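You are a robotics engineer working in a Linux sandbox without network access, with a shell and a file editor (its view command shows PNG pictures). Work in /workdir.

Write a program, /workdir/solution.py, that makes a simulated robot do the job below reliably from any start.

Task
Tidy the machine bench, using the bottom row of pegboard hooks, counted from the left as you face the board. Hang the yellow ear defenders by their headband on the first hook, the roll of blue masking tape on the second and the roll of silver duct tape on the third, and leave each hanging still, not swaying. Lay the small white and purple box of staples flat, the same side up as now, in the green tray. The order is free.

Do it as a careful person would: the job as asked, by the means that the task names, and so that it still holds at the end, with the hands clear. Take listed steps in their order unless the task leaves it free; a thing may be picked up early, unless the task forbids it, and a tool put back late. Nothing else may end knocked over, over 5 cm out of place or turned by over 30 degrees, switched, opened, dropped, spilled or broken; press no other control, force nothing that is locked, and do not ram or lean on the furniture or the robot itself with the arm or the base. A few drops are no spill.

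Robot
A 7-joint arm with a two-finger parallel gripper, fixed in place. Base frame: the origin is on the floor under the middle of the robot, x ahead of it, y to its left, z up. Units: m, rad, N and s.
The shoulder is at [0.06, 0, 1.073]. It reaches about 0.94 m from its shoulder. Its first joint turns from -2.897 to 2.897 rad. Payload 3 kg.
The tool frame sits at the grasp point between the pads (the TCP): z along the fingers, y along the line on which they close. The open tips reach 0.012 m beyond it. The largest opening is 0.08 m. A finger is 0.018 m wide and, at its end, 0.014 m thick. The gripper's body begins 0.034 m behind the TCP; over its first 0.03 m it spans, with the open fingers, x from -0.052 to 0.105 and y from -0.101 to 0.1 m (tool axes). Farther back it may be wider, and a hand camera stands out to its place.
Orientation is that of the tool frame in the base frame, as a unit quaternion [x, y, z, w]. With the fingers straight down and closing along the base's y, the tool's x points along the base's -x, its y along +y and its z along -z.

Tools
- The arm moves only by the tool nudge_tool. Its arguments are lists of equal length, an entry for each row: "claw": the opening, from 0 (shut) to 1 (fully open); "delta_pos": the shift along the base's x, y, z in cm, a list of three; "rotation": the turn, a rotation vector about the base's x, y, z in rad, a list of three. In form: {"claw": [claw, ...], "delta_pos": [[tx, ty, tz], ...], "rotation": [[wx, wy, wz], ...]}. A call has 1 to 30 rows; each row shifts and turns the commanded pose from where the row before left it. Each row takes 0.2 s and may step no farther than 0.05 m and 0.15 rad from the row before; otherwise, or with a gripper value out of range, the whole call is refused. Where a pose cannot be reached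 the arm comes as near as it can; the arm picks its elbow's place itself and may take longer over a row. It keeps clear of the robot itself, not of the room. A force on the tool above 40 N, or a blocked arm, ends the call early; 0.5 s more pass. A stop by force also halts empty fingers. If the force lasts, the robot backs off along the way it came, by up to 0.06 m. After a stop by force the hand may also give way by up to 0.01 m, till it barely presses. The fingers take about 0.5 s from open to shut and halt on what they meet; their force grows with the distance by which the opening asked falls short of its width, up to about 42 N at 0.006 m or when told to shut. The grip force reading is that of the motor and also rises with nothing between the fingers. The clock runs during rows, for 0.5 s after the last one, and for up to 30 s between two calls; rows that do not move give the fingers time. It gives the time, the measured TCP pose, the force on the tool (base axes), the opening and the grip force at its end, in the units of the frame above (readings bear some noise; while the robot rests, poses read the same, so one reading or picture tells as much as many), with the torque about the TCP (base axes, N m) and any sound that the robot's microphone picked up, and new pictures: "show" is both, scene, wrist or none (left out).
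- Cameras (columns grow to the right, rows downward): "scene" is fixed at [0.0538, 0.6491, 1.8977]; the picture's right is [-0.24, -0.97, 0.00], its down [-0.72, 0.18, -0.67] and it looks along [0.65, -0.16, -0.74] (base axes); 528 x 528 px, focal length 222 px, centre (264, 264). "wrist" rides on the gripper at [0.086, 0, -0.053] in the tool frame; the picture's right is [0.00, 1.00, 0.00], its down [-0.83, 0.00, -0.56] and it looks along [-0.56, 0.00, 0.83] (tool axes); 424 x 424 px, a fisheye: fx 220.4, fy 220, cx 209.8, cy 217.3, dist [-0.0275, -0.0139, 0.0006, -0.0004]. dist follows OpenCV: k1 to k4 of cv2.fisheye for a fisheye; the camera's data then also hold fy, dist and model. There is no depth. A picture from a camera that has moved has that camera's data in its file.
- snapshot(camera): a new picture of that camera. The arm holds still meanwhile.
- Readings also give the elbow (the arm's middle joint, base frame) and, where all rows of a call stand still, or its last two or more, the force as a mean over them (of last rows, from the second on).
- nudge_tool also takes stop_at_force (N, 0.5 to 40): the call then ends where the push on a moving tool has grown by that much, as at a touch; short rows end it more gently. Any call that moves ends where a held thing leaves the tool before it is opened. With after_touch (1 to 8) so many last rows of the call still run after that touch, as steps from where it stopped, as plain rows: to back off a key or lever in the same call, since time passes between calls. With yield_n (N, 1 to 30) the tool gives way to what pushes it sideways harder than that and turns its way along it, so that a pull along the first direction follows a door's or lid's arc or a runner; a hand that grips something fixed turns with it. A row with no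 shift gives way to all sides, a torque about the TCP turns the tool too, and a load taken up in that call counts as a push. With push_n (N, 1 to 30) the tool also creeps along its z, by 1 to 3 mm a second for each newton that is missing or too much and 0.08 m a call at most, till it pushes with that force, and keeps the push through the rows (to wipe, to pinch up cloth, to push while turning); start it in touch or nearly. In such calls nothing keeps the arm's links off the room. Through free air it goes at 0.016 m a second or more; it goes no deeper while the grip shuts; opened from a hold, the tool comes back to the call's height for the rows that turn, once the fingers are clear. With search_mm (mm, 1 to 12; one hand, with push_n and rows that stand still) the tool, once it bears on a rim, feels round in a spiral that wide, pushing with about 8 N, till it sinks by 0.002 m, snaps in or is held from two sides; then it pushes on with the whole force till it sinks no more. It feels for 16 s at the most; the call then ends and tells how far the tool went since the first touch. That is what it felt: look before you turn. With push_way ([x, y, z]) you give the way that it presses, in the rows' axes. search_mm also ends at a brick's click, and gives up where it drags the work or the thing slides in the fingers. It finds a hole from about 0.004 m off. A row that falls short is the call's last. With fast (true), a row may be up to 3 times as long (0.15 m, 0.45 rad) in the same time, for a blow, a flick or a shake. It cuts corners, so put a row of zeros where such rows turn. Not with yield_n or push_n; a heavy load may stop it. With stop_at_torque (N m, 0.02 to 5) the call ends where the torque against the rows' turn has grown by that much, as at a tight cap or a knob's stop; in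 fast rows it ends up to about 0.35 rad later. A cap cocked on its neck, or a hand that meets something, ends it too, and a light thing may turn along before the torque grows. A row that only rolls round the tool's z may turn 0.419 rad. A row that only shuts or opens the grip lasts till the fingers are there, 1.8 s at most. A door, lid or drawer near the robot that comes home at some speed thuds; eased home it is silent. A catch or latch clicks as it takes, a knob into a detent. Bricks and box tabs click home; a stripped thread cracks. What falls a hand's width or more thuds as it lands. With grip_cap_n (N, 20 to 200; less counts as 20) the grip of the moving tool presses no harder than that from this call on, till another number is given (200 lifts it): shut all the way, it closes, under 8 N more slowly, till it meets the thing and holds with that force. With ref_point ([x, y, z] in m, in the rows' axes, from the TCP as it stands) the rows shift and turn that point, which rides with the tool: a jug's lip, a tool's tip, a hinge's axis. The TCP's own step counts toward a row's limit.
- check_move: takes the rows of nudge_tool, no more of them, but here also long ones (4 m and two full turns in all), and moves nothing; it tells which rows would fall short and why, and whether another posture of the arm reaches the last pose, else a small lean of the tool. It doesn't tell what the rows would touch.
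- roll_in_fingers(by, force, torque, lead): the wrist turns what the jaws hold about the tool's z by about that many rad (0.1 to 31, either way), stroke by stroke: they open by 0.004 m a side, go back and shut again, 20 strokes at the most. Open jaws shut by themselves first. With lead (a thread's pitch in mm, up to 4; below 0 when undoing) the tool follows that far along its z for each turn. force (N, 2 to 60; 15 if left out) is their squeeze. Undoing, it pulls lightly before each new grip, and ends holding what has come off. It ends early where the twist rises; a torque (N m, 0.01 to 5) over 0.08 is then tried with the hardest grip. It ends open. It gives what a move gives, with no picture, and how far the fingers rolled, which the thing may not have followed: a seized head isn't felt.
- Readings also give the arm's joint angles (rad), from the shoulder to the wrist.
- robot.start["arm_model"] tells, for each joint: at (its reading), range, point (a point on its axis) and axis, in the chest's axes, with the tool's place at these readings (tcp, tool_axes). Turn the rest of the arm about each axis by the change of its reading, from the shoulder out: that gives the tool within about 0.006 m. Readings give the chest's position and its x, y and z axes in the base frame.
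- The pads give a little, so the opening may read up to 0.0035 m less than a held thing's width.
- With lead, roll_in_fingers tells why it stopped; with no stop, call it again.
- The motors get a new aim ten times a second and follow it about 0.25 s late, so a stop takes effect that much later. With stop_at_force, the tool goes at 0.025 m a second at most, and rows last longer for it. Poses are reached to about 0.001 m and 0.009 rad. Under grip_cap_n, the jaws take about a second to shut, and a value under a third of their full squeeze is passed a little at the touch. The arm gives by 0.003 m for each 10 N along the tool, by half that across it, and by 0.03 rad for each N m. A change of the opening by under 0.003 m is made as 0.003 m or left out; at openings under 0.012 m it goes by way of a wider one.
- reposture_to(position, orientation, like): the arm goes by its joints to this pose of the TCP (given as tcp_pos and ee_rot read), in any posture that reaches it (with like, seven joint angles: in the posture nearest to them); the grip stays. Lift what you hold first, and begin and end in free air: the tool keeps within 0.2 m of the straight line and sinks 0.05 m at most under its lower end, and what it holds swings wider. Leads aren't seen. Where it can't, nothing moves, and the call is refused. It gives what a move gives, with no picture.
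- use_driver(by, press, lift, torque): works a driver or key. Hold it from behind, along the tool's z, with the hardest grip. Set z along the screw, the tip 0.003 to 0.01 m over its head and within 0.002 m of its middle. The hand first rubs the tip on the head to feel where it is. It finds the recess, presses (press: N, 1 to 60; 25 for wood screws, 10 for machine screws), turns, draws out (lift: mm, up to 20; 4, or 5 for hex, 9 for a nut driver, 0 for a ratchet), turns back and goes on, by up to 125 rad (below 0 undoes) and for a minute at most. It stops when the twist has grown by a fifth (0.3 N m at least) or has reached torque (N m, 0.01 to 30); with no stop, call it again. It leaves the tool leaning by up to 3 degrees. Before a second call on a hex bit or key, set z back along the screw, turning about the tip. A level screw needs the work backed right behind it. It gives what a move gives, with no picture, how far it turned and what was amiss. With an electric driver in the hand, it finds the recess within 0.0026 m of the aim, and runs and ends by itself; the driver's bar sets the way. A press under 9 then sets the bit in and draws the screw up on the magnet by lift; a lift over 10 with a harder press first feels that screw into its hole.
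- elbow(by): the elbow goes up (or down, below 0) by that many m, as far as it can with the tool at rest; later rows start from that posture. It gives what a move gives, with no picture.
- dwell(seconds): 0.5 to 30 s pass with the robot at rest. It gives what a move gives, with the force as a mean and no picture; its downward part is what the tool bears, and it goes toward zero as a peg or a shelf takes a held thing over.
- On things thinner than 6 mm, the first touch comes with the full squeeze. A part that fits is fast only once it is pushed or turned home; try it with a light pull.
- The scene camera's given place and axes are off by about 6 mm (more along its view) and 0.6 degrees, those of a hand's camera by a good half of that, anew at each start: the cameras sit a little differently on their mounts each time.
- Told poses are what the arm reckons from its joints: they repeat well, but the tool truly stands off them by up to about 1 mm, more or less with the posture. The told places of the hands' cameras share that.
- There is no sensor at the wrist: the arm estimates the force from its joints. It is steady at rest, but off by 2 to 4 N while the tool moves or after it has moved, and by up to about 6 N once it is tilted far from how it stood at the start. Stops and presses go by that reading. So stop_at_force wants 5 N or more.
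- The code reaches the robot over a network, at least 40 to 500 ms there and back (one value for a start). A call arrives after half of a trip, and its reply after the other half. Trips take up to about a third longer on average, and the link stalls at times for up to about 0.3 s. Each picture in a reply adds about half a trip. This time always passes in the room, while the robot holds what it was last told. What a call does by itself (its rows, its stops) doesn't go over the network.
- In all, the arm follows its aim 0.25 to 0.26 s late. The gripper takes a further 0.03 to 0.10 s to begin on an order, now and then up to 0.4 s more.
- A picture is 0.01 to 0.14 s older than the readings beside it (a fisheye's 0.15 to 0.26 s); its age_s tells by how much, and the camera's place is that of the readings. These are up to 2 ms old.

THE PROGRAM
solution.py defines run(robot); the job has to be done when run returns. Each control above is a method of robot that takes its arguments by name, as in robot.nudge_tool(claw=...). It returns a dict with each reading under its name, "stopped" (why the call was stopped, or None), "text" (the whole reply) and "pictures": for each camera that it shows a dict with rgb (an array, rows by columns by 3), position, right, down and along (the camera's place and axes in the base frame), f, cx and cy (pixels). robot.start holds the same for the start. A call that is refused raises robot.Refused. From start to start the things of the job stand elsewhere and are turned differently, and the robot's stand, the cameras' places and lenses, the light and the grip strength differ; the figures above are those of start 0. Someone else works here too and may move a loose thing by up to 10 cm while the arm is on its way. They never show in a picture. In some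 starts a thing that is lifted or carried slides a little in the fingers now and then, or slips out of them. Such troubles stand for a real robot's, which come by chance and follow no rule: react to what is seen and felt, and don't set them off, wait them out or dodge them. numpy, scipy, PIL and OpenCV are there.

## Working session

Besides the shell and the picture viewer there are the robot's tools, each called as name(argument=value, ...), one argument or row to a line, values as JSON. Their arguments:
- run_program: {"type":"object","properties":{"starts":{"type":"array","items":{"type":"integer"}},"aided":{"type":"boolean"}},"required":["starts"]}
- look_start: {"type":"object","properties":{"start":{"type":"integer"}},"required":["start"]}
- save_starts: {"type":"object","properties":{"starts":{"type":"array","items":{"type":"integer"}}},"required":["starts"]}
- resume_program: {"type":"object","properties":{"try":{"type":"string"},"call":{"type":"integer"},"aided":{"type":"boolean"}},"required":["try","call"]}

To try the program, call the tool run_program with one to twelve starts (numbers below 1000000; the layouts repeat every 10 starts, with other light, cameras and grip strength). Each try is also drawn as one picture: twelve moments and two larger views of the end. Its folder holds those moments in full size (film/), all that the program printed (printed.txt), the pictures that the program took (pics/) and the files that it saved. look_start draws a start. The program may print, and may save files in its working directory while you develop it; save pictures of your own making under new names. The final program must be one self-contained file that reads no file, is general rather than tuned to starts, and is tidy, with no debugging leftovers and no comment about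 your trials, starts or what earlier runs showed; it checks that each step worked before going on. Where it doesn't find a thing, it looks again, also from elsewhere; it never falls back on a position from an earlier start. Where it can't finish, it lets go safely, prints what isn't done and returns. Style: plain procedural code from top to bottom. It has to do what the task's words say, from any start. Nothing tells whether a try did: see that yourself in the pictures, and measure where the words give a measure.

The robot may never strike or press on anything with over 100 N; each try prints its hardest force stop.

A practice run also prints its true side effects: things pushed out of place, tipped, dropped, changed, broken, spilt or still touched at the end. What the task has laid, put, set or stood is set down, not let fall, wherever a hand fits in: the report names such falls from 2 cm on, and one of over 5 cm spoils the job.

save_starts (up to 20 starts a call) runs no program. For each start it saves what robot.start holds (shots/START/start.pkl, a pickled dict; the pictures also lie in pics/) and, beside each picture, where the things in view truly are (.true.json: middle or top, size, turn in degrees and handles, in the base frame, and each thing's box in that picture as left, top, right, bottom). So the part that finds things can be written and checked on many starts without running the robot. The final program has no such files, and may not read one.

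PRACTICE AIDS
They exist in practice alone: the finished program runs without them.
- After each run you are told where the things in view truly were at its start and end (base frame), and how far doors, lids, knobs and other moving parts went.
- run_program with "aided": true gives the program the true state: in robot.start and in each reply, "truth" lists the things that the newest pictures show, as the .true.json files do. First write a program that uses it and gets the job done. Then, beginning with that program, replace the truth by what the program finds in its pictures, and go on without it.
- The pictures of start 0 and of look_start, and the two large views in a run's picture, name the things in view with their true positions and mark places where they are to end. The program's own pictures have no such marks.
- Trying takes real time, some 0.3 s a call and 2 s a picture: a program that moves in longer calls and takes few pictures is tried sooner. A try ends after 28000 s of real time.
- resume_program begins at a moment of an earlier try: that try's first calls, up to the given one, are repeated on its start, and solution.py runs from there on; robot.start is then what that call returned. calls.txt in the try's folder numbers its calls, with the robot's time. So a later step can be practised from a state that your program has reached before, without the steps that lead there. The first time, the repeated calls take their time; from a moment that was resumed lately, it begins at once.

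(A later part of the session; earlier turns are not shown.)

```bash
cd /workdir/dev; cat src/60_work.py src/90_run.py dbg.py off.py build.sh tr.py
```

```text
# ---------------------------------------------------------------- taking a thing

def grips(name):
    """The ways to hold a thing: the tool's pose in the thing's frame, and a cost for the poorer ones."""
    down = frame(Y, X, -Z)
    if name == EAR:  # by one cup, so that the headband stays free
        return [(shift(0.038 * side, 0.02, 0.016) @ down @ turn(Z, roll), roll)
                for side in (1, -1) for roll in (0, np.pi)]
    if name == BOX:  # across its width; best with the camera tipped up, clear of the tray's rim
        return [(turn(Z, -np.pi / 2) @ shift(0, along, height) @ down @ turn(Y, tip),
                 (45 * along) ** 2 + 200 * (height - 0.005) + cost + 2 * (along > 0 >= tip))
                for along in (0, -0.015, 0.015, -0.03, 0.03) for height in (0.005, 0.01)
                for tip, cost in ((0.17, 0), (0.33, 0.3), (0, 0.4), (0.5, 0.8), (-0.2, 1.5))]
    radius, height = (0.047, 0.004) if name == BLUE else (0.0478, 0.014)  # a roll, by its wall
    return [(shift(radius * side, 0, height) @ down, 0) for side in (1, -1)]


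def crowding(s, tool, name):
    """A cost for the open hand coming near the furniture and other things; endless if it would touch."""
    others = [moved(inv(tool) @ pose, SHAPES[other].points) for other, pose in s.places.items() if other != name]
    gaps = np.r_[[box_gaps(hand_boxes(OPENING[name]), points).min() for points in others],
                 box_gaps(FURNITURE, moved(tool, hand_points(OPENING[name]))).min(axis=0)]
    return np.inf if gaps.min() < 0 else np.sum(np.maximum(0.045 / (gaps + 0.003) - 1.2, 0))


def way_down(tool):
    """Tool poses that lead to one at the bench: from high up and clear of the shelf, by way of just over it."""
    return shift(min(0, -0.22 - tool[0, 3]), 0, 0.15) @ tool, tool @ shift(0, 0, -0.055), tool


def cheapest(s, options):
    """Of some (cost, thing's pose, grip), the best pose and grip with the arm's posture counted in."""
    best = (np.inf, None, None)
    for cost, pose, grip in sorted(options, key=lambda option: option[0]):
        if cost >= best[0]:
            break
        twist = np.linalg.norm(turn_between(tool_pose(s), pose @ grip))
        cost += posture_for(s, *way_down(pose @ grip))[0] + 0.1 * twist
        best = (cost, pose, grip) if cost < best[0] else best
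    if best[0] == np.inf:
        raise RuntimeError("there is no room for the hand")
    DEBUG("  cheapest", round(best[0], 2), "grip", best[2][:3, 3], "tool x", (best[1] @ best[2])[:3, 0], "at", (best[1] @ best[2])[:3, 3])
    return best[1:]


def choose_grip(s, name):
    """The grip with the most room round it that is in reach, both on the bench and at the hook."""
    spins = {EAR: [0], BOX: [0, np.pi]}.get(name, np.arange(24) * np.pi / 12)
    poses = [s.places[name] @ turn(Z, spin) for spin in spins]
    options = []
    for grip, cost in grips(name):
        if name in SEAT:
            cost += 0.5 * posture_for(s, *way_onto_hook(s, name, inv(grip)))[0]
        options += [(cost + crowding(s, pose @ grip, name), pose, grip) for pose in poses]
    s.places[name], grip = cheapest(s, options)
    return grip


def pick(s, name):
    """Go to a thing, looking again on the way in case it has been moved, then grip and lift it."""
    for _ in range(6):
        grip = choose_grip(s, name)
        travel(s, *way_down(s.places[name] @ grip))
        set_fingers(s, OPENING[name])
        if look_again(s, name) > 0.012:
            continue
        high, low, _ = way_down(s.places[name] @ grip)
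        if (glide(s, low, touch=8) and look_again(s, name) < 0.012
                and glide(s, *way_down(s.places[name] @ grip)[1:], touch=8)):
            set_fingers(s, 0)
            if abs(s.reply["width"] - GRIP_WIDTH[name]) < 0.006:
                break
            set_fingers(s, OPENING[name])
        glide(s, low, high, step=0.02)
        look_again(s, name)
    else:
        raise RuntimeError(f"could not take hold of the {name}")
    s.held, s.in_hand, s.taken_from = name, inv(grip), s.places.pop(name)
    high, low, _ = way_down(s.taken_from @ grip)
    if not glide(s, low, high, step=0.015):
        raise RuntimeError(f"the {name} could not be lifted")


def let_go(s, gap):
    """Open the fingers by a little more than what they hold."""
    s.held = None
    set_fingers(s, s.reply["width"] + gap)


# ---------------------------------------------------------------- hanging a thing up

def hanging_pose(s, name):
    out, under = SEAT[name]
    return shift(s.hooks[name] - out * X - under * Z) @ frame(-Y, Z, -X)


def way_onto_hook(s, name, in_hand):
    """Tool poses for a held thing: before its hook, in over the tip, and a little lower than it will hang."""
    seated = hanging_pose(s, name) @ inv(in_hand)
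    aside = 0.005 * np.sign(seated[1, 3] - s.hooks[name][1])  # keeps the inner finger from the hook
    return (shift(SEAT[name][0] - 0.16, aside, 0.034) @ seated, shift(-0.003, aside, 0.034) @ seated,
            shift(0, 0, 0.012) @ seated, shift(0, 0, -0.012) @ seated)


def hang(s, name):
    """Thread the held thing over its hook, lower it until the hook bears it, let go and draw back."""
    for _ in range(4):
        travel(s, *way_onto_hook(s, name, s.in_hand))
        check_in_hand(s)
        before, inside, over, under = way_onto_hook(s, name, s.in_hand)
        if glide(s, before) and glide(s, inside, over, touch=8) and not glide(s, under, step=0.003, touch=5):
            break
        glide(s, inside, before, step=0.015)
    else:
        raise RuntimeError(f"could not get the {name} onto the hook")
    DEBUG("  seated", (tool_pose(s) @ s.in_hand)[:3, 3] - hanging_pose(s, name)[:3, 3])
    let_go(s, 0.014)
    glide(s, tool_pose(s) @ shift(0, 0, -0.05), step=0.008)
    glide(s, shift(-0.22 - tool_pose(s)[0, 3], 0, 0) @ tool_pose(s))
    if not hangs_still(s, name):
        raise RuntimeError(f"the {name} did not stay on the hook")


def hangs_still(s, name):
    """Whether a thing is seen on its hook; if so, waits until it no longer sways."""
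    pose = seat = hanging_pose(s, name)
    for _ in range(8):
        seen = []
        for _ in range(3):
            view = look(s)
            pose = refine(s, [view], name, pose, range(6) if name == EAR else (0, 1, 2), step=0.004)
            seen.append(pose[:3, 3])
            score = likeness(s, [view], name, pose)
            DEBUG("  hanging", name, round(score, 2), pose[:3, 3] - seat[:3, 3], turn_between(seat, pose))
            if score < 0.4 or distance(pose, seat) > 0.035:
                return False
        if np.ptp(seen, axis=0)[1] < 0.0008:
            return True
        s.reply = s.robot.dwell(seconds=8)
    return False


# ---------------------------------------------------------------- setting a thing down

def set_down(s, pose):
    """From high over it, lower the held thing to a pose until it is borne there, let go and rise."""
    high, low, seated = way_down(pose @ inv(s.in_hand))
    borne = (glide(s, high) and glide(s, low, shift(0, 0, 0.012) @ seated, touch=8)
             and not glide(s, shift(0, 0, -0.015) @ seated, step=0.003, touch=5))
    DEBUG("  set down", borne, tool_pose(s)[:3, 3] - seated[:3, 3])
    if borne:
        let_go(s, 0.016)
    glide(s, low, high, step=0.015)
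    return borne


def place_in_tray(s):
    """The pose for the box, flat on the tray's floor, that leaves the hand and the box the most room."""
    grip, options = inv(s.in_hand), []
    for heading in (0, -0.3, 0.3, np.pi, np.pi - 0.3, np.pi + 0.3):
        for place in grid([0, -0.012, 0.012, -0.024, 0.024], [0, -0.018, 0.018], [-0.0195]):
            pose = s.places[TRAY] @ shift(place) @ turn(Z, heading)
            options.append((crowding(s, pose @ grip, BOX) + (50 * place[0]) ** 2, pose, grip))
    return cheapest(s, options)[0]


def lay_in_tray(s):
    for _ in range(5):
        travel(s, *way_down(place_in_tray(s) @ inv(s.in_hand)))
        if look_again(s, TRAY) > 0.02:
            continue
        check_in_hand(s)
        pose = place_in_tray(s)
        if set_down(s, pose):
            break
    else:
        raise RuntimeError("could not set the staple box down in the tray")
    if not lies_in_tray(s, pose):
        raise RuntimeError("the staple box does not lie in the tray")


def lies_in_tray(s, hunch):
    pose = locate(s, [look(s)], BOX, shift(0, 0, hunch[2, 3]), hunch)
    return pose is not None and np.all(np.abs(moved(inv(s.places[TRAY]) @ pose, SHAPES[BOX].points)[:, :2]) < [0.1, 0.15])


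# ---------------------------------------------------------------- the job

def recover(s):
    """After trouble: back away, and put down what is still held where it was taken from."""
    here = tool_pose(s) @ shift(0, 0, -0.05)
    glide(s, here, shift(min(0, -0.22 - here[0, 3]), 0, max(0, 1.06 - here[2, 3])) @ here, step=0.015)
    if s.held:
        travel(s, *way_down(s.taken_from @ inv(s.in_hand)))
        set_down(s, s.taken_from)


def run(robot):
    s = SimpleNamespace(robot=robot, reply=robot.start, base=np.eye(4), mount=np.eye(4), knows_room=False,
                        opening=0.08, held=None, places={}, to_do=[EAR, DUCT, BLUE, BOX])
    s.white = np.median(robot.start["pictures"]["wrist"]["rgb"][388:408, 170:250].reshape(-1, 3), axis=0) + 2
    try:
        s.hooks = find_hooks(s)
        for _ in range(4):
            for name in list(s.to_do):
                try:
                    if name not in s.places:
                        survey(s, [name])
                    pick(s, name)
                    lay_in_tray(s) if name == BOX else hang(s, name)
                    s.to_do.remove(name)
                    DEBUG("DONE", name)
                except RuntimeError as trouble:
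                    print(trouble); DEBUG("TROUBLE", trouble)
                    recover(s)
    finally:
        SAVE(s)
    print("not done:", s.to_do)
import pickle, sys
np.set_printoptions(precision=4, suppress=True, linewidth=200)
LOG = []; VERBOSE = True
def SAVE(s):
    pickle.dump((s.robot.start, LOG), open('log.pkl', 'wb'))
_out = open('debug.txt', 'w') if __name__ != 'off' else sys.stdout
def DEBUG(*a): print(*a, file=_out, flush=True)
def TRACE(s, what):
    r = s.reply
    LOG.append(dict(r, base=s.base.copy(), mount=s.mount.copy(), held=s.held, in_hand=getattr(s,'in_hand',None), what=what))
    DEBUG(f"#{len(LOG)} t{r['t']:.0f} {what}{' pic' if r.get('pictures') else ''}", tool_pose(s)[:3, 3], 'q', np.round(r['joint angles'], 2).tolist(), 'F', r['ft_force'], 'w', r['width'], (r['stopped'] or '')[:90])
# offline harness: load sources
import glob, pickle, sys, time
src=''.join(open(f).read() for f in sorted(glob.glob('/workdir/dev/src/[0-9]*.py')))+open('/workdir/dev/dbg.py').read()
exec(compile(src,'all.py','exec'))
open('/workdir/dev/all.py','w').write(src)
class FakeRobot:
    class Refused(Exception): pass
    def __init__(self,start): self.start=start
def state(start):
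    s=SimpleNamespace(robot=FakeRobot(start),reply=start,base=np.eye(4),mount=np.eye(4),opening=0.08,held=None,knows_room=True,places={})
    s.white=np.median(start['pictures']['wrist']['rgb'][388:408,170:250].reshape(-1,3),axis=0)+2
    return s
def loadrun(pat):
    d=(glob.glob(f'/workdir/runs/{pat}') or sorted(glob.glob(f'/workdir/runs/{pat}*')))[-1]
    start,log=pickle.load(open(d+'/log.pkl','rb'))
    return state(start),log
#!/bin/bash
# dev build: sources + debug hooks + optional test driver
cd /workdir/dev
cat src/[0-8]*.py dbg.py ${1:-src/90_run.py} > ../solution.py
from off import *
NAMES={'ear defenders':EAR,'masking tape':BLUE,'duct tape':DUCT,'staple box':BOX,'offcuts tray':TRAY}
def truth(s,*replies):
    out={}
    for r in replies:
      for t in r.get('truth',[]):
        if t['name'] in NAMES and 'centre' in t and t['centre'][2]<1.1:
            n=NAMES[t['name']]
            P=s.base@shift(t['centre'])@turn(Z,np.radians(t['yaw']))
            if n==EAR: P=P@shift(0,-0.044,0)@turn(X,-0.2)
            if n==TRAY: P=P@turn(Z,np.pi/2)
            out[n]=P
    return out
def surveys():
    for d in sorted(glob.glob('/workdir/runs/012_*')):
        s,log=loadrun(d.split('/')[-1]); s.base=log[-1]['base']; s.mount=log[-1]['mount']
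        L=[l for l in log if l.get('pictures')][-4:]
        yield d.split('/')[-1],s,[wrist_view(s,l) for l in L],truth(s,*L)
```

```bash
cd /workdir/dev; ./build.sh; python -c "import ast;ast.parse(open('../solution.py').read())"
```

```text
(no output)
```

run_program(
  starts=[0,1,3,4,5,6,17,18,19],
  aided=true,
)

```text
start 0: the program ran to its end; ended at 252 s after 114 calls; force stops 0; side effects: none; picture: runs/014_start0/film.png
truly, at the start (base frame, m): ear defenders middle [0.629, 0.322, 0.921], turned 141.0 degrees; bottom left pegboard hook top [0.36, 0.81, 1.503], turned -45.0 degrees; masking tape middle [0.383, 0.39, 0.892], turned 108.0 degrees; bottom second pegboard hook top [0.551, 0.642, 1.502], turned -45.0 degrees; duct tape middle [0.351, 0.17, 0.904], turned 33.0 degrees; bottom third pegboard hook top [0.701, 0.468, 1.503], turned -45.0 degrees; staple box middle [0.499, 0.197, 0.892], turned 133.0 degrees; offcuts tray inside top [0.573, -0.021, 0.928], turned 135.0 degrees; borer quill middle [0.746, 0.011, 1.114], slid to -0.0 (shut 0.0, open 0.05); borer spindle middle [0.746, 0.011, 1.018], turned to 0.0 degrees (shut 0.0, open 360.0); offcuts tray middle [0.573, -0.021, 0.96], turned 135.0 degrees; masking tape middle [0.899, 0.307, 1.465], turned 124.0 degrees; putty jar middle [0.624, 0.535, 1.335], turned -44.0 degrees
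truly, at the end (base frame, m): ear defenders middle [0.35, 0.807, 1.418], turned -48.0 degrees; bottom left pegboard hook top [0.36, 0.81, 1.503], turned -45.0 degrees; masking tape middle [0.55, 0.641, 1.465], turned 133.0 degrees; bottom second pegboard hook top [0.551, 0.642, 1.502], turned -45.0 degrees; duct tape middle [0.702, 0.47, 1.466], turned 136.0 degrees; bottom third pegboard hook top [0.701, 0.468, 1.503], turned -45.0 degrees; staple box middle [0.579, 0.007, 0.94], turned -152.0 degrees; offcuts tray inside top [0.574, -0.022, 0.928], turned 134.0 degrees; offcuts tray middle [0.574, -0.022, 0.96], turned 134.0 degrees; borer quill middle [0.746, 0.011, 1.114], slid to -0.0 (shut 0.0, open 0.05); borer spindle middle [0.746, 0.011, 1.018], turned to 0.0 degrees (shut 0.0, open 360.0); borer feed lever middle [0.756, -0.097, 1.324], turned to -0.0 degrees (shut 0.0, open 60.0)
truly, parts that move: borer quill slides from 0 (shut) to 50 (open) mm: -0 at the start, -0 to -0 on the way, -0 at the end; borer spindle turns from 0 (shut) to 360 (open) degrees: 0 at the start, 0 to 0 on the way, 0 at the end; borer switch turns from -24 (shut) to 24 (open) degrees: -24 at the start, -24 to -24 on the way, -24 at the end; borer feed lever turns from 0 (shut) to 60 (open) degrees: -0 at the start, -0 to -0 on the way, -0 at the end; nailer contact tip slides from 0 (shut) to 6 (open) mm: -0 at the start, -0 to -0 on the way, -0 at the end; nailer trigger slides from 0 (shut) to 8 (open) mm: -0 at the start, -0 to -0 on the way, -0 at the end
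not done: []

start 1: the program ran to its end; ended at 257 s after 108 calls; force stops 0; side effects: none; picture: runs/014_start1/film.png
truly, at the start (base frame, m): ear defenders middle [0.723, -0.243, 0.921], turned 35.0 degrees; bottom left pegboard hook top [0.877, 0.268, 1.503], turned -90.0 degrees; masking tape middle [0.455, -0.027, 0.892], turned -56.0 degrees; bottom second pegboard hook top [0.893, 0.014, 1.502], turned -90.0 degrees; duct tape middle [0.396, -0.196, 0.904], turned -16.0 degrees; bottom third pegboard hook top [0.877, -0.214, 1.503], turned -90.0 degrees; staple box middle [0.62, 0.027, 0.892], turned 85.0 degrees; offcuts tray inside top [0.44, -0.47, 0.928], turned 90.0 degrees; putty jar middle [0.869, -0.032, 1.335], turned -94.0 degrees; putty jar middle [0.869, -0.113, 1.335], turned -89.0 degrees; putty jar middle [0.868, 0.049, 1.335], turned -96.0 degrees; putty jar middle [0.868, 0.134, 1.335], turned -91.0 degrees
truly, at the end (base frame, m): ear defenders middle [0.869, 0.267, 1.419], turned -81.0 degrees; bottom left pegboard hook top [0.877, 0.268, 1.503], turned -90.0 degrees; masking tape middle [0.893, 0.015, 1.465], turned 90.0 degrees; bottom second pegboard hook top [0.893, 0.014, 1.502], turned -90.0 degrees; duct tape middle [0.88, -0.214, 1.465], turned 87.0 degrees; bottom third pegboard hook top [0.877, -0.214, 1.503], turned -90.0 degrees; staple box middle [0.429, -0.488, 0.94], turned 17.0 degrees; offcuts tray inside top [0.44, -0.47, 0.928], turned 90.0 degrees; offcuts tray middle [0.44, -0.47, 0.96], turned 90.0 degrees; borer quill middle [0.585, -0.57, 1.114], slid to -0.0 (shut 0.0, open 0.05); borer switch middle [0.525, -0.57, 1.236], turned to -24.0 degrees (shut -24.0, open 24.0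); borer spindle middle [0.585, -0.57, 1.018], turned to 0.0 degrees (shut 0.0, open 360.0); borer feed lever middle [0.516, -0.654, 1.324], turned to -0.0 degrees (shut 0.0, open 60.0); hinge borer cord middle [0.851, -0.63, 1.11]
truly, parts that move: borer switch turns from -24 (shut) to 24 (open) degrees: -24 at the start, -24 to -24 on the way, -24 at the end; borer quill slides from 0 (shut) to 50 (open) mm: -0 at the start, -0 to -0 on the way, -0 at the end; borer spindle turns from 0 (shut) to 360 (open) degrees: 0 at the start, 0 to 0 on the way, 0 at the end; nailer contact tip slides from 0 (shut) to 6 (open) mm: -0 at the start, -0 to -0 on the way, -0 at the end; nailer trigger slides from 0 (shut) to 8 (open) mm: -0 at the start, -0 to -0 on the way, -0 at the end; borer feed lever turns from 0 (shut) to 60 (open) degrees: -0 at the start, -0 to -0 on the way, -0 at the end
not done: []

start 3: the program ran to its end; ended at 282 s after 117 calls; force stops 0; side effects: none; picture: runs/014_start3/film.png
truly, at the start (base frame, m): ear defenders middle [0.59, 0.27, 0.921], turned -116.0 degrees; bottom left pegboard hook top [0.36, 0.81, 1.503], turned -45.0 degrees; masking tape middle [0.231, 0.293, 0.892], turned 16.0 degrees; bottom second pegboard hook top [0.551, 0.642, 1.502], turned -45.0 degrees; duct tape middle [0.353, 0.162, 0.904], turned -144.0 degrees; bottom third pegboard hook top [0.701, 0.468, 1.503], turned -45.0 degrees; staple box middle [0.359, 0.452, 0.892], turned -90.0 degrees; offcuts tray inside top [0.573, -0.021, 0.928], turned 135.0 degrees; borer switch middle [0.704, -0.032, 1.236], turned to -24.0 degrees (shut -24.0, open 24.0); borer feed lever middle [0.756, -0.097, 1.324], turned to -0.0 degrees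 (shut 0.0, open 60.0); borer quill middle [0.746, 0.011, 1.114], slid to -0.0 (shut 0.0, open 0.05); borer spindle middle [0.746, 0.011, 1.018], turned to 0.0 degrees (shut 0.0, open 360.0); offcuts tray middle [0.573, -0.021, 0.96], turned 135.0 degrees
truly, at the end (base frame, m): ear defenders middle [0.355, 0.802, 1.419], turned -35.0 degrees; bottom left pegboard hook top [0.36, 0.81, 1.503], turned -45.0 degrees; masking tape middle [0.551, 0.643, 1.465], turned 133.0 degrees; bottom second pegboard hook top [0.551, 0.642, 1.502], turned -45.0 degrees; duct tape middle [0.703, 0.47, 1.466], turned -46.0 degrees; bottom third pegboard hook top [0.701, 0.468, 1.503], turned -45.0 degrees; staple box middle [0.604, -0.017, 0.94], turned -135.0 degrees; offcuts tray inside top [0.573, -0.021, 0.928], turned 135.0 degrees; offcuts tray middle [0.573, -0.021, 0.96], turned 135.0 degrees; borer quill middle [0.746, 0.011, 1.114], slid to -0.0 (shut 0.0, open 0.05); borer spindle middle [0.746, 0.011, 1.018], turned to 0.0 degrees (shut 0.0, open 360.0); borer feed lever middle [0.756, -0.097, 1.324], turned to -0.0 degrees (shut 0.0, open 60.0)
truly, parts that move: borer switch turns from -24 (shut) to 24 (open) degrees: -24 at the start, -24 to -24 on the way, -24 at the end; borer feed lever turns from 0 (shut) to 60 (open) degrees: -0 at the start, -0 to -0 on the way, -0 at the end; borer quill slides from 0 (shut) to 50 (open) mm: -0 at the start, -0 to -0 on the way, -0 at the end; borer spindle turns from 0 (shut) to 360 (open) degrees: 0 at the start, 0 to 0 on the way, 0 at the end; nailer contact tip slides from 0 (shut) to 6 (open) mm: -0 at the start, -0 to -0 on the way, -0 at the end; nailer trigger slides from 0 (shut) to 8 (open) mm: -0 at the start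, -0 to -0 on the way, -0 at the end
not done: []

start 4: the program ran to its end; ended at 231 s after 103 calls; force stops 0; side effects: none; picture: runs/014_start4/film.png
truly, at the start (base frame, m): ear defenders middle [0.661, -0.095, 0.921], turned 82.0 degrees; bottom left pegboard hook top [0.827, 0.418, 1.503], turned -90.0 degrees; masking tape middle [0.331, 0.151, 0.892], turned 11.0 degrees; bottom second pegboard hook top [0.843, 0.164, 1.502], turned -90.0 degrees; duct tape middle [0.414, -0.065, 0.904], turned 55.0 degrees; bottom third pegboard hook top [0.827, -0.064, 1.503], turned -90.0 degrees; staple box middle [0.8, 0.073, 0.892], turned 170.0 degrees; offcuts tray inside top [0.39, -0.32, 0.928], turned 90.0 degrees; putty jar middle [0.819, 0.037, 1.335], turned -89.0 degrees; putty jar middle [0.819, 0.118, 1.335], turned -94.0 degrees; putty jar middle [0.818, 0.199, 1.335], turned -96.0 degrees; putty jar middle [0.818, 0.284, 1.335], turned -91.0 degrees
truly, at the end (base frame, m): ear defenders middle [0.823, 0.422, 1.418], turned -95.0 degrees; bottom left pegboard hook top [0.827, 0.418, 1.503], turned -90.0 degrees; masking tape middle [0.843, 0.164, 1.465], turned 91.0 degrees; bottom second pegboard hook top [0.843, 0.164, 1.502], turned -90.0 degrees; duct tape middle [0.829, -0.065, 1.465], turned 91.0 degrees; bottom third pegboard hook top [0.827, -0.064, 1.503], turned -90.0 degrees; staple box middle [0.414, -0.301, 0.94], turned -177.0 degrees; offcuts tray inside top [0.39, -0.32, 0.928], turned 90.0 degrees; offcuts tray middle [0.39, -0.32, 0.96], turned 90.0 degrees; borer quill middle [0.535, -0.42, 1.114], slid to -0.0 (shut 0.0, open 0.05); borer spindle middle [0.535, -0.42, 1.018], turned to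 0.0 degrees (shut 0.0, open 360.0); borer feed lever middle [0.466, -0.504, 1.324], turned to -0.0 degrees (shut 0.0, open 60.0)
truly, parts that move: borer quill slides from 0 (shut) to 50 (open) mm: -0 at the start, -0 to -0 on the way, -0 at the end; borer spindle turns from 0 (shut) to 360 (open) degrees: 0 at the start, 0 to 0 on the way, 0 at the end; nailer contact tip slides from 0 (shut) to 6 (open) mm: -0 at the start, -0 to -0 on the way, -0 at the end; nailer trigger slides from 0 (shut) to 8 (open) mm: -0 at the start, -0 to -0 on the way, -0 at the end; borer feed lever turns from 0 (shut) to 60 (open) degrees: -0 at the start, -0 to -0 on the way, -0 at the end
not done: []

start 5: the program ran to its end; ended at 249 s after 111 calls; force stops 0; side effects: none; picture: runs/014_start5/film.png
truly, at the start (base frame, m): ear defenders middle [0.613, 0.433, 0.921], turned -12.0 degrees; bottom left pegboard hook top [0.36, 0.81, 1.503], turned -45.0 degrees; masking tape middle [0.205, 0.288, 0.892], turned -9.0 degrees; bottom second pegboard hook top [0.551, 0.642, 1.502], turned -45.0 degrees; duct tape middle [0.371, 0.199, 0.904], turned 39.0 degrees; bottom third pegboard hook top [0.701, 0.468, 1.503], turned -45.0 degrees; staple box middle [0.375, 0.445, 0.892], turned -37.0 degrees; offcuts tray inside top [0.573, -0.021, 0.928], turned 135.0 degrees; borer switch middle [0.704, -0.032, 1.236], turned to -24.0 degrees (shut -24.0, open 24.0); borer feed lever middle [0.756, -0.097, 1.324], turned to -0.0 degrees (shut 0.0, open 60.0); borer quill middle [0.746, 0.011, 1.114], slid to -0.0 (shut 0.0, open 0.05); borer spindle middle [0.746, 0.011, 1.018], turned to 0.0 degrees (shut 0.0, open 360.0); offcuts tray middle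 [0.573, -0.021, 0.96], turned 135.0 degrees
truly, at the end (base frame, m): ear defenders middle [0.357, 0.811, 1.418], turned -43.0 degrees; bottom left pegboard hook top [0.36, 0.81, 1.503], turned -45.0 degrees; masking tape middle [0.552, 0.643, 1.464], turned 130.0 degrees; bottom second pegboard hook top [0.551, 0.642, 1.502], turned -45.0 degrees; duct tape middle [0.702, 0.47, 1.465], turned 135.0 degrees; bottom third pegboard hook top [0.701, 0.468, 1.503], turned -45.0 degrees; staple box middle [0.578, -0.042, 0.94], turned 62.0 degrees; offcuts tray inside top [0.573, -0.021, 0.928], turned 135.0 degrees; offcuts tray middle [0.573, -0.021, 0.96], turned 135.0 degrees; borer quill middle [0.746, 0.011, 1.114], slid to -0.0 (shut 0.0, open 0.05); borer spindle middle [0.746, 0.011, 1.018], turned to 0.0 degrees (shut 0.0, open 360.0); borer feed lever middle [0.756, -0.097, 1.324], turned to -0.0 degrees (shut 0.0, open 60.0)
truly, parts that move: borer switch turns from -24 (shut) to 24 (open) degrees: -24 at the start, -24 to -24 on the way, -24 at the end; borer feed lever turns from 0 (shut) to 60 (open) degrees: -0 at the start, -0 to -0 on the way, -0 at the end; borer quill slides from 0 (shut) to 50 (open) mm: -0 at the start, -0 to -0 on the way, -0 at the end; borer spindle turns from 0 (shut) to 360 (open) degrees: 0 at the start, 0 to 0 on the way, 0 at the end; nailer contact tip slides from 0 (shut) to 6 (open) mm: -0 at the start, -0 to -0 on the way, -0 at the end; nailer trigger slides from 0 (shut) to 8 (open) mm: -0 at the start, -0 to -0 on the way, -0 at the end
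not done: []

start 6: the program crashed; ended at 260 s after 126 calls; force stops 0; side effects: staple box tipped; picture: runs/014_start6/film.png
truly, at the start (base frame, m): ear defenders middle [0.595, 0.44, 0.921], turned 6.0 degrees; bottom left pegboard hook top [0.36, 0.81, 1.503], turned -45.0 degrees; masking tape middle [0.175, 0.248, 0.892], turned -103.0 degrees; bottom second pegboard hook top [0.551, 0.642, 1.502], turned -45.0 degrees; duct tape middle [0.355, 0.186, 0.904], turned 45.0 degrees; bottom third pegboard hook top [0.701, 0.468, 1.503], turned -45.0 degrees; staple box middle [0.447, 0.264, 0.892], turned -31.0 degrees; offcuts tray inside top [0.573, -0.021, 0.928], turned 135.0 degrees; borer quill middle [0.746, 0.011, 1.114], slid to -0.0 (shut 0.0, open 0.05); borer feed lever middle [0.756, -0.097, 1.324], turned to -0.0 degrees (shut 0.0, open 60.0); borer spindle middle [0.746, 0.011, 1.018], turned to 0.0 degrees (shut 0.0, open 360.0); offcuts tray middle [0.573, -0.021, 0.96], turned 135.0 degrees; masking tape middle [0.899, 0.307, 1.465], turned 124.0 degrees; putty jar middle [0.624, 0.535, 1.335], turned -44.0 degrees
truly, at the end (base frame, m): ear defenders middle [0.359, 0.812, 1.418], turned -42.0 degrees; bottom left pegboard hook top [0.36, 0.81, 1.503], turned -45.0 degrees; masking tape middle [0.551, 0.642, 1.464], turned -43.0 degrees; bottom second pegboard hook top [0.551, 0.642, 1.502], turned -45.0 degrees; duct tape middle [0.702, 0.47, 1.465], turned -45.0 degrees; bottom third pegboard hook top [0.701, 0.468, 1.503], turned -45.0 degrees; staple box middle [0.57, 0.262, 0.892], turned 41.0 degrees; offcuts tray inside top [0.573, -0.021, 0.928], turned 135.0 degrees; nailer trigger middle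 [0.118, 0.45, 0.91], slid to -0.0 (shut 0.0, open 0.008); brad nailer middle [0.095, 0.47, 0.91], turned 45.0 degrees; light rail moulding middle [0.41, 0.608, 0.905], turned 135.0 degrees; cabinet bottom offcut middle [0.41, 0.608, 0.889], turned 135.0 degrees; nailer contact tip middle [0.083, 0.321, 0.91], slid to -0.0 (shut 0.0, open 0.006); putty jar middle [0.449, 0.708, 1.335], turned -46.0 degrees; putty jar middle [0.509, 0.649, 1.335], turned -51.0 degrees; putty jar middle [0.566, 0.592, 1.335], turned -49.0 degrees
truly, parts that move: borer quill slides from 0 (shut) to 50 (open) mm: -0 at the start, -0 to -0 on the way, -0 at the end; borer feed lever turns from 0 (shut) to 60 (open) degrees: -0 at the start, -0 to -0 on the way, -0 at the end; borer spindle turns from 0 (shut) to 360 (open) degrees: 0 at the start, 0 to 0 on the way, 0 at the end; borer switch turns from -24 (shut) to 24 (open) degrees: -24 at the start, -24 to -24 on the way, -24 at the end; nailer contact tip slides from 0 (shut) to 6 (open) mm: -0 at the start, -0 to -0 on the way, -0 at the end; nailer trigger slides from 0 (shut) to 8 (open) mm: -0 at the start, -0 to -0 on the way, -0 at the end
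there is no room for the hand
the staple box slipped out of the fingers
Traceback (most recent call last):
  File "solution.py", line 991, in run
    pick(s, name)
    ~~~~^^^^^^^^^
  File "solution.py", line 833, in pick
    grip = choose_grip(s, name)
  File "solution.py", line 820, in choose_grip
    poses = [s.places[name] @ turn(Z, spin) for spin in spins]
             ~~~~~~~~^^^^^^
KeyError: 'staple box'

start 17: the program ran to its end; ended at 621 s after 277 calls; force stops 0; side effects: none; picture: runs/014_start17/film.png
truly, at the start (base frame, m): ear defenders middle [0.578, 0.308, 0.921], turned 46.0 degrees; bottom left pegboard hook top [0.36, 0.81, 1.503], turned -45.0 degrees; masking tape middle [0.177, 0.268, 0.892], turned -67.0 degrees; bottom second pegboard hook top [0.551, 0.642, 1.502], turned -45.0 degrees; duct tape middle [0.291, 0.117, 0.904], turned -171.0 degrees; bottom third pegboard hook top [0.701, 0.468, 1.503], turned -45.0 degrees; staple box middle [0.253, 0.569, 0.892], turned -57.0 degrees; offcuts tray inside top [0.573, -0.021, 0.928], turned 135.0 degrees; borer switch middle [0.704, -0.032, 1.236], turned to -24.0 degrees (shut -24.0, open 24.0); borer feed lever middle [0.756, -0.097, 1.324], turned to -0.0 degrees (shut 0.0, open 60.0); borer quill middle [0.746, 0.011, 1.114], slid to -0.0 (shut 0.0, open 0.05); borer spindle middle [0.746, 0.011, 1.018], turned to 0.0 degrees (shut 0.0, open 360.0); offcuts tray middle [0.573, -0.021, 0.96], turned 135.0 degrees
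truly, at the end (base frame, m): ear defenders middle [0.355, 0.802, 1.419], turned -36.0 degrees; bottom left pegboard hook top [0.36, 0.81, 1.503], turned -45.0 degrees; masking tape middle [0.551, 0.642, 1.465], turned -30.0 degrees; bottom second pegboard hook top [0.551, 0.642, 1.502], turned -45.0 degrees; duct tape middle [0.703, 0.471, 1.465], turned 133.0 degrees; bottom third pegboard hook top [0.701, 0.468, 1.503], turned -45.0 degrees; staple box middle [0.586, -0.034, 0.94], turned 62.0 degrees; offcuts tray inside top [0.573, -0.022, 0.928], turned 135.0 degrees; putty jar middle [0.624, 0.535, 1.335], turned -44.0 degrees; masking tape middle [0.899, 0.307, 1.465], turned 124.0 degrees; insulating tape middle [0.776, 0.436, 1.688], turned 124.0 degrees; putty jar middle [0.566, 0.592, 1.335], turned -49.0 degrees; masking tape middle [0.647, 0.558, 1.669], turned 124.0 degrees; spanner middle [0.902, 0.312, 1.622], turned -147.0 degrees; putty jar middle [0.509, 0.649, 1.335], turned -51.0 degrees; putty jar middle [0.449, 0.708, 1.335], turned -46.0 degrees
truly, parts that move: borer switch turns from -24 (shut) to 24 (open) degrees: -24 at the start, -24 to -24 on the way, -24 at the end; borer feed lever turns from 0 (shut) to 60 (open) degrees: -0 at the start, -0 to -0 on the way, -0 at the end; borer quill slides from 0 (shut) to 50 (open) mm: -0 at the start, -0 to -0 on the way, -0 at the end; borer spindle turns from 0 (shut) to 360 (open) degrees: 0 at the start, 0 to 0 on the way, 0 at the end; nailer contact tip slides from 0 (shut) to 6 (open) mm: -0 at the start, -0 to -0 on the way, -0 at the end; nailer trigger slides from 0 (shut) to 8 (open) mm: -0 at the start, -0 to -0 on the way, -0 at the end
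the ear defenders slipped out of the fingers
could not take hold of the duct tape
the ear defenders slipped out of the fingers
could not take hold of the duct tape
the duct tape slipped out of the fingers
not done: []

start 18: the program ran to its end; ended at 471 s after 181 calls; force stops 0; side effects: none; picture: runs/014_start18/film.png
truly, at the start (base frame, m): ear defenders middle [0.618, 0.322, 0.921], turned 126.0 degrees; bottom left pegboard hook top [0.36, 0.81, 1.503], turned -45.0 degrees; masking tape middle [0.25, 0.345, 0.892], turned 31.0 degrees; bottom second pegboard hook top [0.551, 0.642, 1.502], turned -45.0 degrees; duct tape middle [0.364, 0.221, 0.904], turned 148.0 degrees; bottom third pegboard hook top [0.701, 0.468, 1.503], turned -45.0 degrees; staple box middle [0.287, 0.601, 0.892], turned -29.0 degrees; offcuts tray inside top [0.573, -0.021, 0.928], turned 135.0 degrees; borer switch middle [0.704, -0.032, 1.236], turned to -24.0 degrees (shut -24.0, open 24.0); borer feed lever middle [0.756, -0.097, 1.324], turned to -0.0 degrees (shut 0.0, open 60.0); borer quill middle [0.746, 0.011, 1.114], slid to -0.0 (shut 0.0, open 0.05); borer spindle middle [0.746, 0.011, 1.018], turned to 0.0 degrees (shut 0.0, open 360.0); offcuts tray middle [0.573, -0.021, 0.96], turned 135.0 degrees
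truly, at the end (base frame, m): ear defenders middle [0.357, 0.812, 1.418], turned -44.0 degrees; bottom left pegboard hook top [0.36, 0.81, 1.503], turned -45.0 degrees; masking tape middle [0.551, 0.642, 1.465], turned 136.0 degrees; bottom second pegboard hook top [0.551, 0.642, 1.502], turned -45.0 degrees; duct tape middle [0.703, 0.47, 1.466], turned -49.0 degrees; bottom third pegboard hook top [0.701, 0.468, 1.503], turned -45.0 degrees; staple box middle [0.591, -0.005, 0.94], turned 62.0 degrees; offcuts tray inside top [0.573, -0.021, 0.928], turned 135.0 degrees; offcuts tray middle [0.573, -0.021, 0.96], turned 135.0 degrees; borer quill middle [0.746, 0.011, 1.114], slid to -0.0 (shut 0.0, open 0.05); borer spindle middle [0.746, 0.011, 1.018], turned to 0.0 degrees (shut 0.0, open 360.0); borer feed lever middle [0.756, -0.097, 1.324], turned to -0.0 degrees (shut 0.0, open 60.0)
truly, parts that move: borer switch turns from -24 (shut) to 24 (open) degrees: -24 at the start, -24 to -24 on the way, -24 at the end; borer feed lever turns from 0 (shut) to 60 (open) degrees: -0 at the start, -0 to -0 on the way, -0 at the end; borer quill slides from 0 (shut) to 50 (open) mm: -0 at the start, -0 to -0 on the way, -0 at the end; borer spindle turns from 0 (shut) to 360 (open) degrees: 0 at the start, 0 to 0 on the way, 0 at the end; nailer contact tip slides from 0 (shut) to 6 (open) mm: -0 at the start, -0 to -0 on the way, -0 at the end; nailer trigger slides from 0 (shut) to 8 (open) mm: -0 at the start, -0 to -0 on the way, -0 at the end
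the ear defenders slipped out of the fingers
the masking tape slipped out of the fingers
there is no room for the hand
the staple box slipped out of the fingers
the staple box slipped out of the fingers
not done: []

start 19: the program ran to its end; ended at 477 s after 214 calls; force stops 0; side effects: none; picture: runs/014_start19/film.png
truly, at the start (base frame, m): ear defenders middle [0.681, -0.077, 0.921], turned -67.0 degrees; bottom left pegboard hook top [0.827, 0.418, 1.503], turned -90.0 degrees; masking tape middle [0.327, 0.128, 0.892], turned 122.0 degrees; bottom second pegboard hook top [0.843, 0.164, 1.502], turned -90.0 degrees; duct tape middle [0.315, -0.058, 0.904], turned -31.0 degrees; bottom third pegboard hook top [0.827, -0.064, 1.503], turned -90.0 degrees; staple box middle [0.577, 0.28, 0.892], turned -86.0 degrees; offcuts tray inside top [0.39, -0.32, 0.928], turned 90.0 degrees; putty jar middle [0.819, 0.037, 1.335], turned -89.0 degrees; putty jar middle [0.819, 0.118, 1.335], turned -94.0 degrees; putty jar middle [0.818, 0.199, 1.335], turned -96.0 degrees; putty jar middle [0.818, 0.284, 1.335], turned -91.0 degrees
truly, at the end (base frame, m): ear defenders middle [0.826, 0.423, 1.418], turned -92.0 degrees; bottom left pegboard hook top [0.827, 0.418, 1.503], turned -90.0 degrees; masking tape middle [0.844, 0.165, 1.465], turned -98.0 degrees; bottom second pegboard hook top [0.843, 0.164, 1.502], turned -90.0 degrees; duct tape middle [0.831, -0.064, 1.464], turned 85.0 degrees; bottom third pegboard hook top [0.827, -0.064, 1.503], turned -90.0 degrees; staple box middle [0.577, 0.296, 0.892], turned -85.0 degrees; offcuts tray inside top [0.39, -0.32, 0.928], turned 90.0 degrees; light rail moulding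 middle [0.72, 0.24, 0.905], turned 90.0 degrees; cabinet bottom offcut middle [0.72, 0.24, 0.889], turned 90.0 degrees; nailer trigger middle [0.402, 0.335, 0.91], slid to -0.0 (shut 0.0, open 0.008); brad nailer middle [0.4, 0.365, 0.91], turned 0.0 degrees; nailer contact tip middle [0.285, 0.268, 0.91], slid to -0.0 (shut 0.0, open 0.006); putty jar middle [0.818, 0.284, 1.335], turned -91.0 degrees; putty jar middle [0.818, 0.199, 1.335], turned -96.0 degrees; putty jar middle [0.819, 0.118, 1.335], turned -94.0 degrees
truly, parts that move: borer switch turns from -24 (shut) to 24 (open) degrees: -24 at the start, -24 to -24 on the way, -24 at the end; borer quill slides from 0 (shut) to 50 (open) mm: -0 at the start, -0 to -0 on the way, -0 at the end; borer spindle turns from 0 (shut) to 360 (open) degrees: 0 at the start, 0 to 0 on the way, 0 at the end; nailer contact tip slides from 0 (shut) to 6 (open) mm: -0 at the start, -0 to -0 on the way, -0 at the end; nailer trigger slides from 0 (shut) to 8 (open) mm: -0 at the start, -0 to -0 on the way, -0 at the end; borer feed lever turns from 0 (shut) to 60 (open) degrees: -0 at the start, -0 to -0 on the way, -0 at the end
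lost sight of the tray
lost sight of the tray
lost sight of the tray
lost sight of the tray
not done: ['staple box']
```

```bash
cd /workdir/runs; ls -d 014*; grep -n -E "TROUBLE|DONE|cheapest|in hand|seated|set down|refused" 014_start6/debug.txt; tail -60 014_start6/debug.txt | cut -c1-220
```

```text
014_start0
014_start1
014_start17
014_start18
014_start19
014_start3
014_start4
014_start5
014_start6
2:reposture refused
34:  cheapest 2.21 grip [-0.038  0.02   0.016] tool x [ 0.6303  0.7505 -0.1987] at [-0.1867 -0.4954  0.9327]
71:reposture refused
75:  in hand ear defenders [0.69 0.71] shift [-0.0005  0.      0.001 ] turn [-0.0091 -0.075  -0.0247]
79:  seated [-0.0005 -0.0008  0.006 ]
89:DONE ear defenders
90:TROUBLE there is no room for the hand
92:  cheapest 1.95 grip [-0.047  0.     0.004] tool x [-0. -1.  0.] at [-0.53   -0.3407  0.8965]
115:  in hand masking tape [0.48 0.94] shift [ 0.0075 -0.0005  0.0005] turn [ 0.0506  0.0164 -0.009 ]
119:  seated [-0.0009  0.0001  0.0007]
129:DONE masking tape
130:  cheapest 3.7 grip [-0.015 -0.     0.01 ] tool x [-0.3017  0.8967  0.324 ] at [-0.3641 -0.5361  0.9025]
145:  cheapest 3.63 grip [-0.015 -0.     0.01 ] tool x [0.9038 0.2796 0.324 ] at [-0.488  -0.8254  0.9505]
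147:TROUBLE the staple box slipped out of the fingers
149:  cheapest 1.27 grip [0.0478 0.     0.014 ] tool x [0.2588 0.9659 0.    ] at [-0.4477 -0.5259  0.918 ]
163:reposture refused
165:reposture refused
168:reposture refused
170:reposture refused
172:reposture refused
175:  in hand duct tape [0.74 0.76] shift [ 0.    -0.001  0.   ] turn [-0.2  0.  -0. ]
179:  seated [-0.0007 -0.0001  0.0005]
189:DONE duct tape
  locate tray False [-0.4942 -0.8341] -0.06 0.97
#80 t183 nudge [-0.4481 -0.5261  0.9177] q [0.48, -0.17, 0.08, 2.73, 0.03, 0.58, 1.58] F [0.2, 0.1, -0.2] w 0.0415 
#81 t184 nudge [-0.4482 -0.5261  0.9178] q [0.48, -0.18, 0.08, 2.73, 0.03, 0.59, 1.58] F [0.8, -0.8, -1.1] w 0.0174 
#82 t187 nudge [-0.4486 -0.5266  1.0683] q [0.5, -0.46, 0.05, 2.55, 0.02, 1.05, 1.59] F [0.7, 0.4, -3.3] w 0.0174 
#83 t190 reposture [0.55, -0.55, 0.0, 2.05, 0.02, 1.05, 1.59] [-0.3759 -0.5438  1.3728] q [0.5, -0.55, 0.03, 2.04, 0.05, 1.06, 1.56] F [0.2, 0.0, -1.7] w 0.0174 
reposture refused
#84 t194 nudge [-0.3466 -0.5566  1.4493] q [0.8, -0.56, -0.17, 2.04, -0.32, 0.7, 0.14] F [-0.6, -1.0, -2.3] w 0.0174 
reposture refused
#85 t198 nudge [-0.3405 -0.5375  1.5325] q [1.05, -0.59, -0.34, 2.0, -0.82, 0.44, -1.22] F [-1.6, -0.3, -1.5] w 0.0174 
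#86 t201 reposture [0.58, -0.55, 0.0, 2.05, -0.44, -0.06, -3.14] [-0.3583 -0.4883  1.6008] q [0.6, -0.55, -0.02, 2.04, -0.51, -0.05, -3.09] F [-1.1, -1.6, -2.0] w 0.0174 
reposture refused
#87 t203 nudge [-0.2006 -0.4456  1.465 ] q [0.24, -0.2, 0.39, 1.89, -0.74, -0.04, -2.88] F [-2.1, -1.4, -1.9] w 0.0174 
reposture refused
#88 t205 nudge [-0.1255 -0.4906  1.3892] q [0.08, 0.06, 0.66, 1.82, 0.15, -0.07, -3.67] F [-1.3, 1.4, -2.2] w 0.0174 
reposture refused
#89 t208 nudge [-0.1758 -0.6121  1.5003] q [-0.94, 0.42, 1.69, 1.7, -0.27, -0.07, -3.29] F [-0.2, -1.1, -2.1] w 0.0174 
#90 t208 nudge pic [-0.1758 -0.6121  1.5001] q [-0.94, 0.42, 1.69, 1.7, -0.27, -0.07, -3.29] F [-1.0, -1.7, -2.1] w 0.0174 
  in hand duct tape [0.74 0.76] shift [ 0.    -0.001  0.   ] turn [-0.2  0.  -0. ]
#91 t210 nudge [-0.1737 -0.6076  1.4904] q [-0.94, 0.42, 1.7, 1.73, -0.19, -0.09, -3.17] F [-0.6, -1.0, -2.5] w 0.0174 
#92 t216 nudge [-0.0602 -0.6034  1.4685] q [-0.12, 0.55, 0.98, 1.26, -0.26, -0.02, -3.14] F [-0.7, -1.3, -0.8] w 0.0174 
#93 t218 nudge [-0.0609 -0.6034  1.4568] q [-0.12, 0.54, 0.96, 1.31, -0.26, -0.07, -3.11] F [-0.8, -1.1, -0.2] w 0.0174 stopped in row 6: the force on the tool changed by as much as was asked; the commanded pos
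  seated [-0.0007 -0.0001  0.0005]
#94 t219 nudge [-0.0602 -0.6028  1.4569] q [-0.12, 0.54, 0.95, 1.31, -0.26, -0.07, -3.11] F [-1.2, -1.1, 0.3] w 0.0316 
#95 t221 nudge [-0.1105 -0.6024  1.4564] q [-0.45, 0.44, 1.22, 1.56, -0.27, -0.14, -3.08] F [-1.0, -0.4, -0.3] w 0.0316 
#96 t222 nudge [-0.2198 -0.6025  1.4566] q [-1.28, 0.44, 1.94, 1.96, -0.42, -0.2, -2.94] F [-0.3, -0.5, 1.0] w 0.0316 
#97 t223 nudge pic [-0.2197 -0.6024  1.4567] q [-1.28, 0.44, 1.94, 1.96, -0.42, -0.2, -2.94] F [-0.4, -0.1, 0.0] w 0.0316 
  hanging duct tape 0.87 [-0.003  0.    -0.001] [0. 0. 0.]
#98 t224 nudge pic [-0.2197 -0.6024  1.4567] q [-1.28, 0.44, 1.94, 1.96, -0.42, -0.2, -2.94] F [-0.5, -0.3, 0.0] w 0.0316 
  hanging duct tape 0.88 [-0.0025  0.0005 -0.0015] [0. 0. 0.]
#99 t225 nudge pic [-0.2197 -0.6024  1.4567] q [-1.28, 0.44, 1.94, 1.96, -0.42, -0.2, -2.94] F [-0.3, -0.2, -0.2] w 0.0316 
  hanging duct tape 0.88 [-0.002   0.0005 -0.0015] [0. 0. 0.]
DONE duct tape
#100 t230 reposture [0.47, -0.55, 0.0, 2.05, -0.42, -0.2, -2.94] [-0.3814 -0.5278  1.625 ] q [0.47, -0.54, -0.04, 2.01, -0.67, -0.19, -2.7] F [-1.2, -1.2, 0.9] w 0.0316 
#101 t234 reposture [0.5, -0.55, 0.0, 2.05, -0.08, 1.61, -0.27] [-0.4769 -0.5549  1.2921] q [0.48, -0.55, 0.02, 2.05, -0.07, 1.61, -0.28] F [0.8, -0.2, -1.3] w 0.0316 
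#102 t235 reposture [0.5, -0.34, 0.01, 2.14, -0.08, 1.61, -0.27] [-0.4599 -0.5601  1.1698] q [0.47, -0.34, 0.03, 2.14, -0.07, 1.61, -0.28] F [-0.3, -0.4, -1.0] w 0.0316 
#103 t236 nudge pic [-0.4601 -0.56    1.1701] q [0.47, -0.34, 0.03, 2.14, -0.07, 1.61, -0.28] F [-0.7, -0.2, -0.9] w 0.0316 
#104 t238 reposture [1.08, -0.33, 0.0, 2.13, 0.08, 1.61, 0.3] [-0.4603 -0.2997  1.1702] q [1.05, -0.33, 0.04, 2.13, 0.09, 1.61, 0.29] F [-0.3, -0.3, -0.7] w 0.0316 
#105 t238 nudge pic [-0.46   -0.3002  1.1702] q [1.05, -0.33, 0.04, 2.13, 0.1, 1.61, 0.29] F [-0.3, -0.2, -0.8] w 0.0316 
#106 t241 reposture [1.02, 0.32, 0.03, 1.35, 0.06, 1.75, 0.26] [-0.26   -0.2706  1.1701] q [1.0, 0.32, 0.04, 1.34, 0.06, 1.75, 0.26] F [-0.9, -0.6, -0.4] w 0.0316 
#107 t241 nudge pic [-0.2603 -0.2706  1.1703] q [1.0, 0.32, 0.04, 1.35, 0.06, 1.75, 0.26] F [-1.1, -0.7, -0.2] w 0.0316 
#108 t244 reposture [0.66, 0.27, -0.02, 1.42, -0.04, 1.73, -0.15] [-0.2599 -0.5286  1.1695] q [0.65, 0.26, -0.01, 1.43, -0.04, 1.72, -0.15] F [-0.5, -0.4, -1.4] w 0.0316 
#109 t245 nudge pic [-0.26   -0.5294  1.1697] q [0.65, 0.26, -0.02, 1.43, -0.04, 1.72, -0.15] F [0.1, -0.1, -1.1] w 0.0316 
  locate staple box True [-0.287  -0.6112] 3.07 0.2
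  locate staple box True [-0.4932  0.016 ] 0.09 0.06
  locate staple box True [-0.1485 -0.3075] 1.41 0.0
  locate tray True [-0.4852 -0.8169] 0.0 0.95
#110 t249 reposture [0.81, 0.31, 0.04, 1.49, 0.01, 1.62, 0.06] [-0.2397 -0.3996  1.1197] q [0.78, 0.31, 0.08, 1.49, -0.01, 1.62, 0.07] F [0.3, -1.8, -1.2] w 0.0316 
#111 t250 nudge pic [-0.2404 -0.3999  1.1204] q [0.78, 0.31, 0.08, 1.49, -0.01, 1.62, 0.07] F [0.2, -0.8, -1.5] w 0.0316 
#112 t251 reposture [0.39, -0.03, 0.02, 1.73, -0.1, 1.7, -0.38] [-0.3801 -0.6407  1.2001] q [0.5, -0.03, -0.09, 1.74, -0.1, 1.69, -0.38] F [-0.6, -0.7, -1.1] w 0.0316 
#113 t252 nudge pic [-0.38   -0.6407  1.2002] q [0.5, -0.03, -0.09, 1.73, -0.11, 1.69, -0.38] F [-0.9, -0.8, -1.0] w 0.0316 
#114 t254 reposture [0.24, -0.44, -0.02, 2.16, -0.16, 1.66, -0.55] [-0.5403 -0.6602  1.2   ] q [0.24, -0.45, -0.02, 2.16, -0.16, 1.66, -0.55] F [-0.2, 0.1, 0.1] w 0.0316 
#115 t255 nudge pic [-0.54 -0.66  1.2 ] q [0.24, -0.44, -0.02, 2.16, -0.16, 1.66, -0.55] F [-0.2, 0.1, 0.1] w 0.0316 
#116 t257 reposture [0.86, -0.58, -0.03, 2.39, 0.0, 1.62, 0.06] [-0.5206 -0.4197  1.1496] q [0.83, -0.59, -0.0, 2.39, 0.01, 1.61, 0.05] F [-0.6, -0.4, -1.1] w 0.0316 
#117 t257 nudge pic [-0.5204 -0.4202  1.1497] q [0.83, -0.59, -0.01, 2.39, 0.01, 1.61, 0.04] F [-0.6, -0.3, -1.2] w 0.0316 
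#118 t259 reposture [1.22, 0.07, -0.02, 1.74, 0.11, 1.59, 0.4] [-0.3599 -0.1997  1.1499] q [1.12, 0.07, 0.09, 1.74, 0.11, 1.59, 0.41] F [-0.4, 0.1, -1.2] w 0.0316 
#119 t260 nudge pic [-0.36   -0.1996  1.1501] q [1.12, 0.07, 0.09, 1.74, 0.11, 1.58, 0.41] F [-0.6, 0.5, -1.0] w 0.0316 
  locate staple box True [-0.2872 -0.6106] -0.08 0.33
  locate staple box True [-0.15   -0.3192] 1.52 0.0
  locate staple box True [-0.1485 -0.2075] 1.47 0.0
  locate tray True [-0.4847 -0.8146] 0.0 0.96
```

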